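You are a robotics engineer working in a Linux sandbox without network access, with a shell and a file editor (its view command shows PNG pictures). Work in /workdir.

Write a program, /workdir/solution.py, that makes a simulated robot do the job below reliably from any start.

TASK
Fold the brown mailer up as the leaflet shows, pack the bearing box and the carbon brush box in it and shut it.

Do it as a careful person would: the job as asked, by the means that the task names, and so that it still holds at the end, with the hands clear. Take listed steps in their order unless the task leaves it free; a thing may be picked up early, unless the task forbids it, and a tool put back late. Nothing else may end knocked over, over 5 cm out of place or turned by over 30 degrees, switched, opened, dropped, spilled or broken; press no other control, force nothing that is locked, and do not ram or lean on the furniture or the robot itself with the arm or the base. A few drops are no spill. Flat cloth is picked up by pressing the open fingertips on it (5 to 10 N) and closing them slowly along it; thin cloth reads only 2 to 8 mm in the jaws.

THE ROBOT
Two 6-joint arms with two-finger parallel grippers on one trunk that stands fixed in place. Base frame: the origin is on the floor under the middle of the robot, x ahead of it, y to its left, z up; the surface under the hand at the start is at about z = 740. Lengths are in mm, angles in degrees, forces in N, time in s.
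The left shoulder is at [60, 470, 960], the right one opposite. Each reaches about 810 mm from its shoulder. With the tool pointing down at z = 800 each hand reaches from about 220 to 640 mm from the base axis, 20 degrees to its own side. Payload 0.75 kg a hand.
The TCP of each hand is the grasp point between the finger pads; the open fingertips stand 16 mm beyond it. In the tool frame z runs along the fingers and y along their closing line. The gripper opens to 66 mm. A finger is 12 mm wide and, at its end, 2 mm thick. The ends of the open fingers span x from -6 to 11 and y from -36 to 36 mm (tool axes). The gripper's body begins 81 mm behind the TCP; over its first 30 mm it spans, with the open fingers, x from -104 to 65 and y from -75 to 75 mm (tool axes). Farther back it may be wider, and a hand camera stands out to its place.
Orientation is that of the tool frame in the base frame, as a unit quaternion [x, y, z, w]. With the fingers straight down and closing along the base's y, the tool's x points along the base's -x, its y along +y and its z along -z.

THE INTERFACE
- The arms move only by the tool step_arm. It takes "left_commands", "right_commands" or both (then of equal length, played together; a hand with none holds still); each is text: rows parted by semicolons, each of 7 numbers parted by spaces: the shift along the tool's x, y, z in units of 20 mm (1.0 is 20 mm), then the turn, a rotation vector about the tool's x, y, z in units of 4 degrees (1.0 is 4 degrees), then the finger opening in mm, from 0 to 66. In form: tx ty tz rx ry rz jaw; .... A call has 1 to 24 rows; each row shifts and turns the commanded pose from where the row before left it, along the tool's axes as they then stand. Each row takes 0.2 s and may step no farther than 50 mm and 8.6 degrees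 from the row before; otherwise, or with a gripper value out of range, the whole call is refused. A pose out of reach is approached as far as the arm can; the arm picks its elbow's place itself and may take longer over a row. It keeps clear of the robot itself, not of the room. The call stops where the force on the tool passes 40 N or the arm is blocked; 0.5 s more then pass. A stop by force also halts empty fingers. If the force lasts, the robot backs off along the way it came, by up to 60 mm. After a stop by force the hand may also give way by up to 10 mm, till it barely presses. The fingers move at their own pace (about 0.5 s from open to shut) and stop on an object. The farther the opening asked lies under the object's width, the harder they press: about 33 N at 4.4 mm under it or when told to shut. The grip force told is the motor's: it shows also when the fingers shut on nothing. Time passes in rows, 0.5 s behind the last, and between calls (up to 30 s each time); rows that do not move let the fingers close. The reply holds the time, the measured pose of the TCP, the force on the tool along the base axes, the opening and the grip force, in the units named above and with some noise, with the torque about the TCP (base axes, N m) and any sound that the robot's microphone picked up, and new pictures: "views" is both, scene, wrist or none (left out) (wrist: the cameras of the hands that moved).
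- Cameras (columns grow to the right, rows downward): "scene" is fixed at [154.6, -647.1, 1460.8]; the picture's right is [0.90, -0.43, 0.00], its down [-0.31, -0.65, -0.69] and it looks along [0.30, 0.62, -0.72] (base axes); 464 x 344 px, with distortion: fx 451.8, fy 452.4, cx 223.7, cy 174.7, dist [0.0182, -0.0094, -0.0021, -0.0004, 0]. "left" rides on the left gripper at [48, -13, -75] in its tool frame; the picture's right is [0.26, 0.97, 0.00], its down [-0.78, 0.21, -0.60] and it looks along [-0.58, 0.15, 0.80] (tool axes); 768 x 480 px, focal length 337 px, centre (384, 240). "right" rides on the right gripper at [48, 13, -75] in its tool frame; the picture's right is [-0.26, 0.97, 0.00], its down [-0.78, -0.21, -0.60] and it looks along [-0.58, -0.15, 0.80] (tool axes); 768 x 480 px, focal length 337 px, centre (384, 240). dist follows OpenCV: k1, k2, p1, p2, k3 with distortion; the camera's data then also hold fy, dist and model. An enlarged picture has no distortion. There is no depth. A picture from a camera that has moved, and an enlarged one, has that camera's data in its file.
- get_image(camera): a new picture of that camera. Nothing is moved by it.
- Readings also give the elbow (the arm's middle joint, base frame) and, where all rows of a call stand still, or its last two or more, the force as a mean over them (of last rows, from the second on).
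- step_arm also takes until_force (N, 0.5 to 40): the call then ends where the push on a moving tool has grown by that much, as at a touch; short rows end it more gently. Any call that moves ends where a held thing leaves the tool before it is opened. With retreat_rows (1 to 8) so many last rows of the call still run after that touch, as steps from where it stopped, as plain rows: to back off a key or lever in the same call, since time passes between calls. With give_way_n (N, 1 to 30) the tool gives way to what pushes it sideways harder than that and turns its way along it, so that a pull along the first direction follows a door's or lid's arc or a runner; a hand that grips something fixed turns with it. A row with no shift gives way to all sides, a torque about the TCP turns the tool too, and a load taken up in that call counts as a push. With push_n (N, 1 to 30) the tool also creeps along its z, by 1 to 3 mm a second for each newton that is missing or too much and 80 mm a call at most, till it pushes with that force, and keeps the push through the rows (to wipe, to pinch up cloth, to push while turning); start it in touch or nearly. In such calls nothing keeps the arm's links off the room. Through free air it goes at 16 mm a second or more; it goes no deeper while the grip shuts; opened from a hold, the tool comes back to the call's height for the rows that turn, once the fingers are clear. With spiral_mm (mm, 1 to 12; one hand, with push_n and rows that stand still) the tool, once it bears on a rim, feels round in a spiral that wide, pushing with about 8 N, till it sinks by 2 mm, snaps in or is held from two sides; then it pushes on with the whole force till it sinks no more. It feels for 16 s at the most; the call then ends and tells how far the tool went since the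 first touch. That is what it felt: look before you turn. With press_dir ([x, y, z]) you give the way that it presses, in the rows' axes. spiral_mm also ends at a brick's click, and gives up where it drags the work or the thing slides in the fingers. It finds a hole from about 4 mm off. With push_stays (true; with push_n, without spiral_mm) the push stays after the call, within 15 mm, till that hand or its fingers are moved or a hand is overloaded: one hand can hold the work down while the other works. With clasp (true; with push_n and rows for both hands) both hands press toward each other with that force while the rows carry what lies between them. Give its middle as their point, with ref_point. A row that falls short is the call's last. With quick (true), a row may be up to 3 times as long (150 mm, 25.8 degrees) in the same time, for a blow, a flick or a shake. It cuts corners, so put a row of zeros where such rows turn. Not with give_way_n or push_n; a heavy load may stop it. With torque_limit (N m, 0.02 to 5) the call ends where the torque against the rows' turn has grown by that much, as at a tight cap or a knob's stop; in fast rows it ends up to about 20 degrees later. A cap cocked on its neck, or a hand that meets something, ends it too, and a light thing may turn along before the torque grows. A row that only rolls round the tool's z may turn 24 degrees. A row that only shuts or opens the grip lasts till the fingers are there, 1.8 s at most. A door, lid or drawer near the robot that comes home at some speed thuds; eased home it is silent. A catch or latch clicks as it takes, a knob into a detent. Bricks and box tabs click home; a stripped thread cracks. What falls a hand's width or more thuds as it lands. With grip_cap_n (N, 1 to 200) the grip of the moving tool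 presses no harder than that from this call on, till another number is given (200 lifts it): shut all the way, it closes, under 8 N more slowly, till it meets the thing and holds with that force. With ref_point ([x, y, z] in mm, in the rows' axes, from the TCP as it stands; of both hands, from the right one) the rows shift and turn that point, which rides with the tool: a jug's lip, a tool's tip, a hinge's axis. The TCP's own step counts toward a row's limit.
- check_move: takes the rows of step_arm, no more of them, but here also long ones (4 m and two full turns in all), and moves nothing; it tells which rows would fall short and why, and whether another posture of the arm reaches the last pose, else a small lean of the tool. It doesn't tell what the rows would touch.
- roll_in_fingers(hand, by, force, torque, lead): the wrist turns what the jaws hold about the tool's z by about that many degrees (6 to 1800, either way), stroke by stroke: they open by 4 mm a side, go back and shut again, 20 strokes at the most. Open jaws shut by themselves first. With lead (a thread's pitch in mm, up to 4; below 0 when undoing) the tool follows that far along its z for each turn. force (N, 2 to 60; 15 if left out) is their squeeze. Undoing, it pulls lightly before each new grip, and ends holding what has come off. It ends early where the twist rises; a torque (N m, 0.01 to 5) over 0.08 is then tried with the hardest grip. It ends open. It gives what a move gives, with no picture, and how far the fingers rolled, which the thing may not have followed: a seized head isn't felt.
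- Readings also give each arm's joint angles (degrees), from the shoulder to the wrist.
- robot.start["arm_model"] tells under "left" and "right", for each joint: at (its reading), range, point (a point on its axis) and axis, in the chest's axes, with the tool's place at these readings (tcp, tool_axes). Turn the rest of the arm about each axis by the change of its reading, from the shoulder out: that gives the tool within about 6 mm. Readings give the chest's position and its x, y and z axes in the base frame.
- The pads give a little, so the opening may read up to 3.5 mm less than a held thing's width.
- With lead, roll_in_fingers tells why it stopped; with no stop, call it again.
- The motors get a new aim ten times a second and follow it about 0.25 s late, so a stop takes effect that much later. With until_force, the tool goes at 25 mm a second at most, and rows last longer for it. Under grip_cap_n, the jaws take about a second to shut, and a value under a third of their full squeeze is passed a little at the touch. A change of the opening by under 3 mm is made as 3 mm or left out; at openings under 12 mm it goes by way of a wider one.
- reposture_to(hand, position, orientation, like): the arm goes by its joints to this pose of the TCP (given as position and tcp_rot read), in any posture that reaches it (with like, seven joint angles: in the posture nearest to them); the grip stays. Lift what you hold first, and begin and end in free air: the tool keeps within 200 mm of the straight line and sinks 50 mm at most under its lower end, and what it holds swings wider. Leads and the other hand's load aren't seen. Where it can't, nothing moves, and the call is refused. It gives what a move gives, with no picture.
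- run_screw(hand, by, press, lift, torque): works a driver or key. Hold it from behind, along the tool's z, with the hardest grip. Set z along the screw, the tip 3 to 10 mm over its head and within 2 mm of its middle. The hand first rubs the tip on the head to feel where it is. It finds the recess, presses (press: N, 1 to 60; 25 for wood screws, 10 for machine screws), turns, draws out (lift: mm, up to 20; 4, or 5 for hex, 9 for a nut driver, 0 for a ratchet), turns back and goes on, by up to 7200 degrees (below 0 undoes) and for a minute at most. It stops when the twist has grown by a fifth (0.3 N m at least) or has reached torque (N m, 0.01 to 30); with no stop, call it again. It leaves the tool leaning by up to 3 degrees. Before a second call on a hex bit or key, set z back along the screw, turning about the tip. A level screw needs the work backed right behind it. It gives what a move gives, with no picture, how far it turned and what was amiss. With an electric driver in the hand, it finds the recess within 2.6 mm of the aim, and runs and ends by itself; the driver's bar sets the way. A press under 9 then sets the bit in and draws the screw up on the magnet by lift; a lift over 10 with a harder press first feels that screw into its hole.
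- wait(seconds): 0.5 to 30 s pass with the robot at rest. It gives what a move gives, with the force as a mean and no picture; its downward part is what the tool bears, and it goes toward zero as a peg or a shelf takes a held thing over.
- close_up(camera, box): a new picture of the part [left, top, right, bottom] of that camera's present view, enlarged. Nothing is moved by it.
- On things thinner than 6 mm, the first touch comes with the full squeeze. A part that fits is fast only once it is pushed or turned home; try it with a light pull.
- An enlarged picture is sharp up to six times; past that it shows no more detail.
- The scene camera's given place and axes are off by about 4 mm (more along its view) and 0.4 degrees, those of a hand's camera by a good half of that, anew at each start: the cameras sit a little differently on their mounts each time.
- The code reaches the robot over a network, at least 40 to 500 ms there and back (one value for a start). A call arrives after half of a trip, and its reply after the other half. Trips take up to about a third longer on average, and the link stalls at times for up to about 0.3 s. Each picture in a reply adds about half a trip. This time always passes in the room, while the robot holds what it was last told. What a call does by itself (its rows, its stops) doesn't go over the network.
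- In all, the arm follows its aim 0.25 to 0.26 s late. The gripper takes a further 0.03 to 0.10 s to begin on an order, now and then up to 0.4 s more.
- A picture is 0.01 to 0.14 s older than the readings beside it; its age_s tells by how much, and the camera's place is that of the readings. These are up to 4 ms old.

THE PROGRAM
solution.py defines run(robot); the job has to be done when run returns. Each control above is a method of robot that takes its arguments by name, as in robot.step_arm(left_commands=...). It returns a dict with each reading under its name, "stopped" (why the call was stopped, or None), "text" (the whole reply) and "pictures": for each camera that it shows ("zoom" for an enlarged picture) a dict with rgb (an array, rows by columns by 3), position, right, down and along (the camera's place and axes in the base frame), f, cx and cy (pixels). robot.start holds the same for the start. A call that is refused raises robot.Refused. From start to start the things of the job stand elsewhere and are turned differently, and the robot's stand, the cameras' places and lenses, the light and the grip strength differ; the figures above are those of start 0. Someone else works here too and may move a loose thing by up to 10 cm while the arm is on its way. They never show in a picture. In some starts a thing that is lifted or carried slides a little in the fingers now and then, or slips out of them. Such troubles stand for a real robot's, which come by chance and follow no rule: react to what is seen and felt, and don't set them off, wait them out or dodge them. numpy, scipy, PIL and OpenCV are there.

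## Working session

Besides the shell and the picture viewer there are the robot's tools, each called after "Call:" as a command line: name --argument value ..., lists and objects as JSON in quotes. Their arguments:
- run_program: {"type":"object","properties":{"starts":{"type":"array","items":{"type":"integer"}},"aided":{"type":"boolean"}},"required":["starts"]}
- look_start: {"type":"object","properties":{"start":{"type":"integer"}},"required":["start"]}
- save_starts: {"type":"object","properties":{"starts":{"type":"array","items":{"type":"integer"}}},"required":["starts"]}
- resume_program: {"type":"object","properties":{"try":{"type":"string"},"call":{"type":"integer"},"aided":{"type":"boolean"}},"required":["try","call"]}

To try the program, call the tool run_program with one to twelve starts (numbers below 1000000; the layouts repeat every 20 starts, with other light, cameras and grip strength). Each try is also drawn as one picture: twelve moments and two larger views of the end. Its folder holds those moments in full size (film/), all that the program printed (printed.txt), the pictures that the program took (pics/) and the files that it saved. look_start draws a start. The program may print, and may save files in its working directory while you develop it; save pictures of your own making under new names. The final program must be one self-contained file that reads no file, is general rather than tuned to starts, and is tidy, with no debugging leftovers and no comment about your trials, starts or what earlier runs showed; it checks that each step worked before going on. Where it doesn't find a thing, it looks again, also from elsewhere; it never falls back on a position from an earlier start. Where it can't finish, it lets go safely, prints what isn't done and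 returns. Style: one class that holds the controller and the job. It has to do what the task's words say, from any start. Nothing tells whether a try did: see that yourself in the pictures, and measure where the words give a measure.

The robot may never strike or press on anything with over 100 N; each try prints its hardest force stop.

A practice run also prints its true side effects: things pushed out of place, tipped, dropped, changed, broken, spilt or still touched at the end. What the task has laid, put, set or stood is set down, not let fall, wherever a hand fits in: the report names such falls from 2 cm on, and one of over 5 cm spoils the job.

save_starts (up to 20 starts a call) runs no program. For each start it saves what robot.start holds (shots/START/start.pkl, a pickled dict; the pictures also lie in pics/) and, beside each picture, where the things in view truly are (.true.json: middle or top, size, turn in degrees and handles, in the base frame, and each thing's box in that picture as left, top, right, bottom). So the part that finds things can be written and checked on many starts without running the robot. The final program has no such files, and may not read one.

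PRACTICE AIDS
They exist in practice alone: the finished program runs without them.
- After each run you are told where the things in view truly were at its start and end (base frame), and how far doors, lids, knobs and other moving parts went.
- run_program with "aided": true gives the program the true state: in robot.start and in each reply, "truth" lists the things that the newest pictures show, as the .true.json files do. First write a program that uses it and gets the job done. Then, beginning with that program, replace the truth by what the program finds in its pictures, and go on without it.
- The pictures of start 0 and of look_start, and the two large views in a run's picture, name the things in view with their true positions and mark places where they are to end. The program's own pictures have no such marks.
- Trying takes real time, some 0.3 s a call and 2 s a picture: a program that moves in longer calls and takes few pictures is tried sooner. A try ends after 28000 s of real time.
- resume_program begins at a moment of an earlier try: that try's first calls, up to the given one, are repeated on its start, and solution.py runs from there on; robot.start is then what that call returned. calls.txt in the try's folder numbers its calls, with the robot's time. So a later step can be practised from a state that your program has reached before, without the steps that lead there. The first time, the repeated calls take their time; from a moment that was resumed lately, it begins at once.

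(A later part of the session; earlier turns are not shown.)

```bash
cd /workdir; wc -l src/*; ls tools exp
```

```text
  274 src/1_head.py
  175 src/2_see.py
  315 src/3_arms.py
  136 src/4_sight.py
  517 src/5_job.py
  101 src/dev_hooks.py
 1518 total
exp:
crease.py
exit.py
spy.py
sw.py

tools:
a1.py
a2.py
build.py
cal1.py
cal2.py
cal3.py
creases.py
dry.py
dry2.py
dv.sh
ed.py
env.py
false.py
fine.py
force.py
geo.py
grip.py
kp.py
lag.py
lag2.py
lg.py
log.py
looks.py
mont.py
pk.sh
pv.py
rect.py
slips.py
smoke.py
spots.py
strain.py
sw.py
top.py
v.py
vant.py
```

```bash
cd /workdir; cat src/5_job.py
```

```text
    # ---------------------------------------------------------------- working the card

    def hold(self, hand, x, y, azimuth, tilt, roll=0, weight=25, z=None):
        """Holds the mailer down with the shut fingertips."""
        down = self.point(hand, vec(x, y, z or BOARD + 5 * cos_sin(tilt)[1]), azimuth, tilt, roll)
        way = [above(down, 50, 70), above(down, 12), down]
        self.travel(hand, way)
        self.move(hand, way[:2], grip_cap_n=200)
        self.check_unmoved(hand)
        self.move(hand, [down], 4)
        for _ in range(3):
            self.bear(hand, down, weight)
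            if abs(self.reply[hand + "_force"][2] - weight) < 3:
                break

    def start_crease(self, sites, out, length, squeeze, weight=27, drag=4, skew=0):
        """Lifts a flat panel: one fingertip presses inside its crease, the other pinches its edge, and the hand rolls.

        A site is a hand and a point of the edge, which lies by length from the crease in the direction out. A skew
        brings the pressing fingertip in from that side, away from the slit beside the ear."""
        def pose(hand, edge, facing, angle, shift=0, up=0, push=0):
            (c, s), across = cos_sin(angle), turn(-EZ * skew * np.sign(edge[0] * edge[1])) @ out
            line = 64 * across + length * (c - 1) * out + (length * s - BOARD) * EZ
            x = np.cross(line, EZ)
            return self.at(hand, edge - 64 * across + shift * out + (BOARD + up - min(0, length * s)) * EZ, np.cross(line, x),
                           facing * x, np.linalg.norm(line), -out, -push * EZ)

        def course(*way):
            return [pose(*way, 0, 5, 110)] + [pose(*way, angle) for angle in range(0, 55, 9)]

        def cap(angle):
            return max(8, squeeze * (1, 0.75, 1.2)[self.tries % 3] * np.interp(angle, (2, 10, 22, 34), (0.7, 1, 1, 0.5)))

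        def short():
            return apply(self.aimed(hand) - self.tool(hand), TIP) @ inward

        way = self.best_way([(*site, facing) for site in sites for facing in (1, -1)], course)
        hand, roll = way[0], partial(pose, *way)
        inward = -self.box[:3, :3] @ (out * (SIDE[hand], 1, 1))
        self.travel(hand, course(*way))
        self.move(hand, [roll(-2, 5, 40), roll(-2, 5, 6)], grip_cap_n=cap(0))
        self.check_unmoved(hand)
        self.settle(hand)
        self.move(hand, [roll(-2, 5, 0, 4), roll(-2, -3, 0, 4)], 2)
        shift = -3 - max(0, short())
        self.move(hand, [roll(-2, shift, 0, 4)], 2)
        shift = min(-2, shift + short())
        self.move(hand, [roll(0, shift, 0, 4)], 2)
        self.bear(hand, roll(1, shift), weight)
        self.bear(hand, (roll(1.3, shift)[0], 54), weight, drag * inward, stay=2)
        play = roll(1.3)[1] - self.grip(hand)
        for angle in range(6, 55, 4):
            T, jaw, _ = roll(angle, shift)
            if play > 8 or not self.bear(hand, (T, jaw - play - (9 if angle < 25 else 6)), weight, drag * inward, gripping=True,
                                         grip_cap_n=cap(angle)) or jaw - play - self.grip(hand) > 4.5:
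                break
        here = self.aimed(hand), min(66, self.reply[hand + "_grip_width"] + 4), -8 * EZ
        self.move(hand, [here], stay=1, grip_cap_n=200)
        self.move(hand, [above(here, 8)], 5)
        self.move(hand, [roll(angle, 0, 40)], 15)
        self.move(hand, [roll(angle / 2, 0, 110)], 15)

    def start_wall(self, out):
        """Starts the crease of the wall that lies in that direction, by one of its ears."""
        self.start_crease([(hand, 108.3 * out + 102 * side * EX) for hand, side in product(HANDS, (1, -1))], out, 52, 17, skew=9)

    def drag(self):
        """Pinches the strip of floor between two slots and slides the blank toward its site, as far as one hand can."""
        def pose(hand, side, wrist, x=0, z=1.5, jaw=25, push=2, part=0):
            T, jaw, force = self.at(hand, vec(86.5 * side - 4.7 * wrist + x, 0, z + 2.4), lean(90 - 90 * wrist, 27), wrist * EX,
                                    jaw, force=-push * EZ)
            return blend(self.box, self.site, part) @ inverse(self.box) @ T, jaw, force

        def course(hand, *grasp):
            path = [pose(hand, *grasp, 0, 90, 54)] + [pose(hand, *grasp, part=part) for part in np.linspace(0, 1, 11)]
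            while path and (self.strain(hand, path) > 0 or self.posture(hand, path) is None):
                path.pop()
            return path

        way, path = max((((hand, side, wrist), course(hand, side, wrist)) for wrist, side, hand in product((1, -1), (1, -1), HANDS)),
                        key=lambda found: len(found[1]))
        if len(path) < 3:
            raise Failed("no hand can slide the blank")
        hand, grasp = way[0], partial(pose, *way)
        self.travel(hand, path)
        self.move(hand, [grasp(0, z, 54, 0) for z in (30, 8)])
        self.check_unmoved(hand)
        self.settle(hand)
        self.move(hand, [grasp(0, 3, 54, 0)] + [grasp(x, 1.5, 54, 6) for x in (0, -5, 5, 0)], 3)
        self.move(hand, [grasp(push=6)], stay=4, grip_cap_n=16)
        if self.grip(hand) > 30:
            self.move(hand, path[1:], 8, gripping=True)
            self.box = on_bench(*place_of(self.aimed(hand) @ inverse(path[1][0]) @ self.box))
        here = self.aimed(hand), 50, -3 * EZ
        self.move(hand, [here], stay=2, grip_cap_n=200)
        self.move(hand, [above(here, 10)], 3)
        self.move(hand, [above(here, 80)])

    def shift(self):
        """Takes the mailer by its front wall and slides it to its site."""
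        def pose(hand, part, z, jaw):
            T, jaw, force = self.at(hand, vec(35, -56.5, z), lean(0, 8), EX, jaw)
            return blend(self.box, self.site, part) @ inverse(self.box) @ T, jaw, force

        def course(hand):
            return [pose(hand, 0, 110, 50)] + [pose(hand, part, 35, 0) for part in np.linspace(0, 1, 6)]

        hand, = self.best_way([(hand,) for hand in HANDS], course)
        self.travel(hand, course(hand))
        self.move(hand, [pose(hand, 0, z, 50) for z in (110, 70)], 15)
        self.check_unmoved(hand)
        self.move(hand, [pose(hand, 0, 35, 50)], 15)
        self.settle(hand)
        self.move(hand, course(hand)[1:2], stay=5, grip_cap_n=16)
        self.move(hand, course(hand)[1:], 8)
        self.settle(hand)
        self.box = self.site
        self.move(hand, [pose(hand, 1, 35, 40)], stay=1, grip_cap_n=200)
        self.move(hand, [pose(hand, 1, 110, 40)], 15)

    def front_wall(self, hand):
        """Scoops the front wall up with one of the open fingers and bends it far over, so that it springs back upright."""
        def pose(angle, reach, tilt, jaw, push=0):
            c, s = cos_sin(angle)
            z = turn(EY * np.interp(angle, (45, 120), (0, 18))) @ turn(EX * tilt) @ -EZ
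            return self.at(hand, vec(60, -56.5 - reach * c - 1.5 * s, 1.5 + reach * s - 1.5 * c), z, EX, jaw, -EY, push * vec(0, s, c))

        keys = [(2, 62, 23, 66, 0), (2, 47, 25, 66, 0), (22, 45, 28, 66, 3), (45, 44, 28, 60, 4), (90, 42, 20, 40, 5),
                (120, 44, 15, 30, 6), (138, 46, 10, 20, 6), (148.5 + 3 * self.tries, 46, 8, 20, 12)]
        way = [pose(60, 110, 15, 66), pose(20, 68, 20, 66), pose(*keys[0])]
        if self.seen["front"] > 55:
            keys = keys_from(keys, self.seen["front"] - 25)
            way = [above(pose(*keys[0]), up) for up in (70, 0)]
        self.hold(OTHER[hand], 55, 15, 20, 42)
        self.travel(hand, way + [pose(*key) for key in keys])
        self.move(hand, way, 12)
        self.sweep(hand, pose, keys, 6)
        self.press(hand, pose(*keys[-1]), 26)
        self.call("wait", seconds=6)
        self.sweep(hand, pose, [keys[-1], (140, 46, 10, 20, 5), (110, 44, 18, 30, 2), (78, 46, 22, 30, 0), (80, 110, 15, 30, 0)])
        self.withdraw(OTHER[hand])
        self.angles.update({"front": 88, "left front ear": -25, "right front ear": -25})

    def behind_lid(self, hand, angle, reach, x, azimuth, tilt, forward=0, down=0):
        """Waypoint of the fingertips on the outside of the back wall and the lid, when these stand at that angle."""
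        c, s = cos_sin(angle)
        return self.point(hand, vec(x, 56.5 + reach * c + 3.5 * s, 1.5 + reach * s - 3.5 * c), azimuth, tilt, force=vec(0, -forward, -down))

    def lift_lid(self, hand):
        """Reaches under the lid from the side and sets it upright, while the other hand holds the floor."""
        pose = partial(self.behind_lid, hand)
        keys = [(5, 115, 165, 10, 50), (5, 115, 119, 10, 50), (20, 115, 116, 18, 62), (35, 110, 100, 28, 76), (55, 105, 70, 30, 80),
                (75, 80, 45, 30, 76), (88, 60, 40, 30, 70), (60, 70, 50, 30, 74), (37, 90, 72, 28, 76), (36, 110, 170, 26, 72)]
        way = [pose(40, 150, 190, 10, 50), pose(*keys[0])]
        self.hold(OTHER[hand], 30, -5, -12, 30, roll=180)
        self.travel(hand, way + [pose(*key) for key in keys])
        self.move(hand, way, 15)
        self.sweep(hand, pose, keys)
        self.withdraw(OTHER[hand])
        self.angles["back"] = 45

    def back_wall(self, hand):
        """Bends the back wall far over the floor, while the other hand holds a side flap."""
        pose = partial(self.behind_lid, hand)
        keys = keys_from([(33, 108, 78, 27, 75, 0, 0), (55, 110, 66, 30, 80, 0, 1), (75, 88, 56, 30, 76, 2, 2), (100, 70, 46, 30, 62, 3, 3),
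                          (122, 60, 34, 22, 48, 3, 4), (137, 52, 26, 10, 38, 3, 6), (151 + 3 * self.tries, 47, 24, 0, 30, 1, 12)],
                         np.clip(self.seen["back"] - 12, 33, 70))
        way = [pose(*keys[0][:2], x, *keys[0][3:5]) for x in (170, keys[0][2])]
        self.hold(OTHER[hand], 115, -12, -8, 49, weight=32)
        self.travel(hand, way + [pose(*key) for key in keys])
        self.move(hand, way, 15)
        self.sweep(hand, pose, keys)
        self.press(hand, pose(*keys[-1]), 18)
        self.call("wait", seconds=6)
        self.sweep(hand, pose, [keys[-1], (140, 50, 35, 10, 35, 0, 4), (110, 55, 45, 25, 52, 0, 0), (70, 60, 60, 30, 66, 0, 0)])
        self.move(hand, [pose(65, 65, 200, 25, 55)])
        self.withdraw(OTHER[hand])
        self.angles.update({"back": 86, "left back ear": -15, "right back ear": -15})

    def pinch_flap(self, hand, name, root, keys):
        """Pushes a flap of an upright wall round with one finger and pinches it against the wall, which the other finger backs."""
        side, name = np.sign(root[1]), f"{hand} {name}"

        def pose(angle, reach, height, azimuth, tilt, clear):
            c, s = cos_sin(angle)
            tip = vec(*root, height) + reach * vec(c, -side * s, 0) + 2 * vec(s, side * c, 0)
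            return self.at(hand, tip, lean(azimuth, tilt), heading(azimuth, 90), np.clip(58 + clear - side * tip[1], 0, 66), -side * EY)

        way = [above((pose(*keys[0])[0], 0), up, back) for up, back in ((40, 60), (0, 0))]
        self.travel(hand, way + [pose(*key) for key in keys])
        self.move(hand, way, 15)
        self.sweep(hand, pose, keys)
        self.call("wait", seconds=4)
        T, jaw, _ = pose(*keys[-1])
        out = T[:3, 1] * np.sign(T[:3, 1] @ self.box[:3, 1] * side)
        self.move(hand, [(frame(p=out * (jaw - width) / 2) @ T, width, NO_FORCE) for width in np.linspace(jaw, 64, 7)[1:]])
        wide = frame(p=out * (jaw - 58) / 2) @ T, 66
        self.move(hand, [above(wide, 0, back) for back in (0, 85)], 12)
        self.angles[name] = 88

    def ears(self, hand):
        """Turns in those of the two ears on the hand's side that still stand out."""
        back, front = (self.seen[f"{hand} {name} ear"] for name in ("back", "front"))
        self.hold(OTHER[hand], 30, -25, -13, 20, roll=194)
        if back < 55:
            self.pinch_flap(hand, "back ear", (90, 56.5), [(min(-52, back - 32), 46, 27, -18, 52, 4), (30, 44, 28, -14, 48, 6), (90, 38, 36, -10, 51, 16),
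                                                           (105, 35, 38, -8, 55, 16), (120, 32, 39, -5, 60, 3), (152, 31, 39, -3, 65, -2)])
        if front < 55:
            self.pinch_flap(hand, "front ear", (90, -56.5), [(min(-50, front - 32), 46, 28, 0, 20, 4), (30, 44, 28, 0, 22, 6), (90, 38, 30, 0, 22, 14),
                                                             (105, 36, 31, 0, 21, 14), (120, 34, 32, 0, 20, 3), (152, 33, 32, 0, 20, -2)])
        self.withdraw(OTHER[hand])

    def side_wall(self, hand):
        """Scoops a side flap up with the outer finger, rolls it over the ears with the inner one and pinches it shut."""
        def pose(finger, outer, top, inner, reach, gap, depth, tilt, roll, jaw, push=0):
            T, z = fold({"right outer": outer, "right top": top, "right inner": inner})["right inner"], lean(0, tilt)
            return self.at(hand, apply(T, [155.1 + reach, -11, -gap]) + depth * z, z, turn(-EZ * roll) @ EY, jaw, finger * EX, push * T[:3, 2])

        def pinch(x, tilt, jaw, push):
            return self.at(hand, vec(x, -11, 15), lean(0, tilt), EY, jaw, force=-push * EZ)

        lift = [(1, 0, 0, 24, 60, 0, 17, 15, 15, 66), (1, 0, 0, 24, 52, 0, 14, 15, 15, 66), (1, 12, 8, 34, 52, 0, 14, 12, 12, 60),
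                (1, 35, 14, 42, 38, 0, 0, 12, 8, 40), (1, 65, 14, 44, 38, 0, 0, 12, 4, 26), (1, 92, 14, 44, 38, 0, 0, 12, 4, 26)]
        change = [lift[-2], (1, 38, 2, 25, 38, 4, 0, 12, 8, 40), (1, 38, 2, 25, 38, 4, -40, 12, 8, 40)]
        behind = [(-1, 35, 2, 25, 38, 14, depth, 12, 8, 66) for depth in (-45, 0)]
        over = [(-1, 35, 2, 25, 7, 14, 0, 12, 8, 66, 0), (-1, 60, 3, 30, 2, 3, 0, 12, 4, 66, 0), (-1, 90, 6, 34, 2, 0.5, 0, 12, 0, 66, 2),
                (-1, 90, 18, 46, 6, 0, 0, 12, 0, 66, 9), (-1, 90, 35, 48, 11.5, -1, 0, 12, 0, 66, 13), (-1, 90, 60, 46, 18, -1, 0, 12, 0, 66, 10),
                (-1, 90, 85, 44, 25, -1, 0, 12, 0, 66, 7), (-1, 90, 92, 44, 32, 0, 0, 12, 0, 66, 5),
                (-1, 90, 90, 50, 42, 0, 0, 8, 0, 48, 4), (-1, 90, 90, 72, 44, 0, 0, -2, 0, 26, 3)]
        flat, clicks = self.seen[hand + " outer"] < 35, self.clicks
        way = [pose(*key) for key in ([(1, 0, 0, 24, 64, 0, -60, 15, 15, 66), lift[0]] if flat else behind)]
        self.hold(OTHER[hand], 28, -25, -13, 20, roll=194)
        self.travel(hand, way + [pose(*key) for key in lift + over])
        self.move(hand, way, 15)
        if flat:
            self.sweep(hand, pose, lift)
            self.move(hand, [pose(*key) for key in change + behind], 15)
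        self.move(hand, [pose(*over[0])], 15)
        self.sweep(hand, pose, over[:-1], 6)
        self.move(OTHER[hand], [(self.aimed(OTHER[hand]), 0, -15 * EZ)])
        self.sweep(hand, pose, over[-2:], 6)
        self.sweep(hand, pinch, [(85, -2, 20, 0), (86, -2, 3, 0)])
        for _ in range(3):
            self.sweep(hand, pinch, [(86, -2, 3, 0), (89, 10, 3, -2), (90, -4, 3, 10)])
            if self.clicks >= clicks + 2:
                break
        self.sweep(hand, pinch, [(90, -4, 3, 10), (90, -4, 3, 16), (90, 0, 30, 0)])
        self.move(hand, [above(pinch(90, 0, 30, 0), 85)])
        self.withdraw(OTHER[hand])
        self.angles.update({f"{hand} {name}": 90 for name in ("outer", "top", "inner")})

    def lock_side(self, hand):
        """Presses on top of a rolled side wall, so that its tabs click into the floor's slots."""
        def pose(z, push=0):
            return self.at(hand, vec(87.5, -11, z), -EZ, EY, force=-push * EZ)

        self.travel(hand, [pose(130), pose(58)])
        self.move(hand, [pose(66)])
        self.check_unmoved(hand)
        self.settle(hand)
        self.move(hand, [pose(58, 3), pose(58, 20 + 5 * self.tries)], 3, stay=2)
        self.move(hand, [pose(66)], 5)
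        self.move(hand, [pose(130)])
        self.pressed.add(hand)
        self.angles.update({hand + " top": 90, hand + " inner": 90})

    def hold_goods(self, hand):
        """Holds the mailer down by the small box on the hand's own side."""
        self.hold(hand, 33, 0, -90, 25, roll=181, z=21.5)

    def tuck(self):
        """Takes the tuck flap loosely between the fingers, from the side, and turns it about its crease."""
        def pose(angle, lead, x, jaw):
            T = fold({"back": 89, "tuck": angle})["tuck"]
            return self.at("right", apply(T, [x, 250, 1.5]), -EX, turn(EX * lead) @ T[:3, :3] @ -EY, jaw)

        keys = [(0, 0, 140, 40), (0, 0, 58, 40), (0, 0, 58, 7), (10, 20, 58, 7), (40, 24, 58, 7), (80, 24, 58, 7), (115, 24, 58, 7)]
        self.hold_goods("left")
        self.travel("right", [pose(*key) for key in keys])
        self.sweep("right", pose, keys)
        self.call("wait", seconds=3)
        self.sweep("right", pose, [keys[-1], (62, 5, 58, 7), (58, 0, 58, 28), (58, 0, 140, 28)])
        self.withdraw("left")
        self.angles["tuck"] = 57

    def wing(self, hand):
        self.hold_goods(OTHER[hand])
        self.pinch_flap(hand, "wing", (82, 56.5), [(-25, 36, 103, 0, 70, 4), (30, 36, 103, 0, 70, 4), (90, 35, 104, 0, 70, 8),
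                                                   (105, 33, 105, 0, 70, 8), (120, 31, 106, 0, 70, 3), (150, 30, 106, 0, 70, -2)])
        self.withdraw(OTHER[hand])

    def shut(self):
        """One finger leads the lid down while the other bends the tuck flap in behind the front wall."""
        def pose(lid, behind, tilt, jaw, gap=0, back=0, down=0):
            T = fold({"back": 89, "lid": lid})["lid"]
            z = turn(EX * tilt) @ lean(0, np.interp(lid, (0, 54), (28, 15)))
            return self.at("right", apply(T, [5, 221.1 - behind, -gap]), z, EX, jaw, EY, vec(0, back, -down))

        keys = [(0, 12, 10, 34, 46, 0, 0), (25, 26, 4, 34, 31, -2, 0), (50, 34, 0, 34, 22, -1, 1), (55, 11, 2, 34, 1, 0, 2),
                (56, 17, 16, 34, 0, 2, 2), (56, 22, 27, 29, 0, 5, 2), (65, 22, 34, 29, 0, 5, 2), (73, 22, 39, 29, 0, 5, 3),
                (76, 22, 22, 52, 0, 0, 4), (84, 24, 5, 56, 0, 0, 5), (92, 25, 0, 56, 0, 0, 7)]
        way = [above(pose(*keys[0]), up) for up in (70, 0)]
        self.hold("left", 90, 0, 0, 45, roll=-90, weight=18, z=59)
        self.travel("right", way + [pose(*key) for key in keys])
        self.move("right", way, 15)
        self.sweep("right", pose, keys, 6)
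        self.call("wait", seconds=6)
        self.sweep("right", pose, [keys[-1], (92, 25, 0, 56, 15, 0, 0), (92, 25, 0, 56, 90, 0, 0)])
        self.withdraw("left")
        self.angles.update({"lid": 90, "tuck": 88})

    # ---------------------------------------------------------------- the small boxes

    def carry(self, name, target):
        """Takes a small box by its sides and sets it down at the target."""
        shape = GOODS[name][0]
        width, length, _ = shape["size"]
        R, wide = aim(lean(-90, 12), EY), min(66, width + 20)

        def pose(place, up, jaw=0, ahead=0):
            return place @ frame(R, vec(0, ahead, 6 + up) - R @ TIP), jaw, NO_FORCE

        def turns():
            return [self.goods[name] @ frame(turn(EZ * yaw)) for yaw in range(0, 360, 90 if width == length else 180)]

        def course(hand, start):
            return [pose(start, 115, 66, (28, 0, 50)[self.tries % 3]), pose(start, 0)]

        def set_down(place):
            self.move(hand, [pose(place, -1)], 8, stay=1)
            self.move(hand, [pose(place, 0, width + 7)], stay=2, grip_cap_n=200)
            self.move(hand, [pose(place, 65, width + 7), pose(place, 110, width + 7, -40)], 12)
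            self.goods[name] = place

        if self.goods.get(name) is None:
            self.find(name)
        delivery = [pose(target, 85, ahead=-30), pose(target, 0)]
        hands = [hand for hand in HANDS if self.strain(hand, delivery) < 40 and self.posture(hand, delivery) is not None]
        hand, start = self.best_way(list(product(hands, turns())), course)
        self.travel(hand, course(hand, start))
        if start[2, 3] < TABLE + 1:
            self.goods[name] = spot(shape, self.picture(hand), 0, start)
            if self.goods[name] is None or not any(near(start, place, 25, 20) for place in turns()):
                raise Failed(f"the {name} is no longer where it was")
        start = min(turns(), key=lambda place: np.linalg.norm(place[:3, :3] - start[:3, :3]))
        self.move(hand, [pose(start, 70, wide), pose(start, 30, wide)])
        self.settle(hand)
        self.move(hand, [pose(start, 0, wide)], 8)
        self.goods[name] = None
        self.move(hand, [pose(start, 0)], stay=5, grip_cap_n=20)
        self.move(hand, [pose(start, 85)], 15, gripping=True)
        if abs(self.grip(hand) - width) > 5:
            raise Failed(f"the {name} isn't in the fingers")
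        self.travel(hand, delivery)
        self.move(hand, [pose(target, 65)], gripping=True)
        if abs(self.grip(hand) - width) > 5:
            raise Failed(f"the {name} has slipped out")
        try:
            self.check_unmoved(hand)
        except Failed:
            self.travel(hand, [pose(start, 85), pose(start, 0)])
            set_down(start)
            raise
        self.settle(hand)
        set_down(target)

    def choose_sites(self):
        """Chooses the hand that lifts the lid, where the bench is barer, and where the mailer stands for each part of the job."""
        self.bench = [*self.views.values(), *filter(None, [self.look_down(hand, *place) for hand in HANDS for place in ((540, 330), (430, 220))])]
        zone = np.array(list(product(range(450, 600, 10), range(200, 380, 10), [TABLE])))
        card = apply(self.box, surface(self.angles))

        def clutter(hand):
            points = zone * (1, -SIDE[hand], 1)
            return cluttered(self.bench, points[np.linalg.norm((points[:, None] - card)[..., :2], axis=2).min(1) > 30])

        self.lead = min(HANDS, key=clutter)
        s = -SIDE[self.lead]
        self.sites = dict(creases=on_bench(365, 10 * s, -90), walls=on_bench(388, 30 * s, 12 * s - 90), box=on_bench(385, 5 * s - 5, -88))

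    def make_room(self, name):
        """Moves a small box to bare bench nearby if it lies where the blank or a hand is to go."""
        shape, hand, _ = GOODS[name]
        card, stops = surface(self.angles), [self.box, *self.sites.values()]
        reach = list(product(np.arange(120, 290, 20) * SIDE[self.lead], range(115, 240, 20), [0]))
        swept = np.concatenate([apply(blend(a, b, part), card[card[:, 2] < 35]) for a, b in zip(stops, stops[1:]) for part in np.linspace(0, 1, 6)]
                               + [apply(self.sites["walls"], reach)])

        def clearance(place, points=swept):
            return (np.abs(apply(inverse(place), points)[:, :2]) - shape["size"][:2] / 2).max(1)

        def merit(place):
            foot = apply(place, np.array(list(product(np.linspace(-0.7, 0.7, 7), np.linspace(-0.7, 0.7, 7), [0]))) * shape["size"])
            return (min(clearance(place).min(), 32) - 80 * cluttered(self.bench, foot[clearance(self.goods[name], foot) > 12])
                    - 0.03 * np.linalg.norm(place[:3, 3] - self.goods[name][:3, 3]))

        self.find(name)
        places = [on_bench(x, -y * SIDE[hand], -90) for x in range(290, 551, 10) for y in range(160, 401, 10) if np.hypot(x - 100, y - 470) < 530]
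        best = max(places, key=merit)
        if clearance(self.goods[name]).min() > 16 or merit(best) < merit(self.goods[name]) + 4:
            return self.cleared.add(name)
        self.carry(name, best)

    def berth(self, name):
        return self.box @ frame(p=(*GOODS[name][2], BOARD))

    def is_packed(self, name):
        """Whether the small box is seen to lie in its place, clear of where the lid's flaps go."""
        shape, own, _ = GOODS[name]
        if self.goods[name] is None or self.goods[name][2, 3] < TABLE + 1:
            return False
        place = spot(shape, self.views[OTHER[own]], BOARD, self.berth(name))
        self.goods[name] = self.berth(name) if place is None else place
        x, y, _ = apply(inverse(self.box) @ self.goods[name], shape["corners"][:, 1:]).T
        return place is not None and np.abs(x).max() < 76 and y.min() > -45 and near(self.berth(name), place, (9, 15, 9), 181)

    # ---------------------------------------------------------------- the job

    def back_off(self):
        """Lets go and draws both hands back."""
        for hand in sorted(set(HANDS) - set(self.parked), key=lambda hand: -self.force[hand][2]):
            with suppress(Failed):
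                if self.reply[hand + "_grip_width"] > 2:
                    self.move(hand, [(self.tool(hand), 66, NO_FORCE)], stay=3, grip_cap_n=200)
                if self.tool(hand)[2, 3] < 960:
                    self.withdraw(hand)

    def endure(self, action):
        """Runs the action, and backs off if it fails; tells if it ran through."""
        try:
            action()
            return True
        except (Failed, self.robot.Refused) as trouble:
            print("Trouble:", trouble)
            self.back_off()
            return False

    def attempt(self, action, worked=()):
        self.endure(action)
        if self.calibrated and not any(self.endure(partial(self.look, worked)) for _ in range(2)):
            raise Failed("the mailer is lost from sight")

    def achieve(self, what, done, action, worked=(), tries=4):
        """Does the action, with the mailer at its site, till a look shows that it is done."""
        for self.tries in range(tries):
            if done():
                return
            for _ in range(5):
                if self.site is not None and not near(self.site, self.box, (16, 9, 9), 4):
                    self.attempt(self.shift if self.angles["front"] > 60 and not self.rocked else self.drag)
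            self.attempt(action, worked)
        if not done():
            raise Failed(f"{what} didn't work")

    def bend(self, least, action, tries=4):
        """Does the action till these creases are bent by at least so much."""
        self.achieve("bending the " + " and the ".join(least), lambda: all(self.angles[name] >= least[name] for name in least),
                     action, least, tries)

    def prepare(self):
        self.achieve("calibrating the arms", lambda: self.calibrated, self.calibrate)
        self.bend({"back": 11}, partial(self.start_wall, EY), 8)
        self.achieve("looking over the bench", lambda: self.sites, self.choose_sites)
        for name in GOODS:
            self.achieve(f"moving the {name} aside", lambda: name in self.cleared, partial(self.make_room, name), tries=5)
        self.site = self.sites["creases"]
        for hand in HANDS:
            self.bend({hand + " inner": 14}, partial(self.start_crease, [(hand, vec(207.4, 0, 0))], EX, 56, 8, 25, 2), 8)

    def raise_walls(self):
        self.site = self.sites["walls"]
        self.bend({"front": 11}, partial(self.start_wall, -EY), 8)
        self.bend({"front": 84}, partial(self.front_wall, OTHER[self.lead]))
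        self.bend({"back": 30}, partial(self.lift_lid, self.lead))
        self.bend({"back": 84}, partial(self.back_wall, self.lead))

    def turn_ears_in(self):
        self.site = self.sites["box"]
        for hand in HANDS:
            ears = hand + " front ear", hand + " back ear"
            self.bend(dict.fromkeys(ears, 55), partial(self.ears, hand))
            for angles in self.angles, self.seen:
                angles.update(dict.fromkeys(ears, 88))

    def roll_sides(self):
        for hand in HANDS:
            clicks = self.clicks
            self.bend({hand + " outer": 78, hand + " top": 50, hand + " inner": 50}, partial(self.side_wall, hand))
            self.achieve(f"locking the {hand} side wall", lambda: hand in self.pressed and self.clicks >= clicks + 2, partial(self.lock_side, hand))

    def pack(self):
        for name in GOODS:
            self.achieve(f"packing the {name}", partial(self.is_packed, name), lambda: self.carry(name, self.berth(name)), tries=6)

    def close(self):
        self.bend({"tuck": 42}, self.tuck)
        for hand in reversed(HANDS):
            self.bend({hand + " wing": 78}, partial(self.wing, hand))
        self.bend({"lid": 80, "tuck": 70}, self.shut)

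    def run(self):
        stages = {"starting the creases": self.prepare, "raising the front and back walls": self.raise_walls,
                  "turning the ears in": self.turn_ears_in, "rolling the side walls over": self.roll_sides,
                  "packing the two boxes": self.pack, "shutting the lid": self.close}
        for what in list(stages):
            try:
                stages[what]()
            except Failed as trouble:
                self.back_off()
                print(f"Stopped, as {trouble}. Not done: {', '.join(stages)}.")
                return
            del stages[what]
        print("The mailer is folded, packed and shut.")


def run(robot):
    MailerPacker(robot).run()
```

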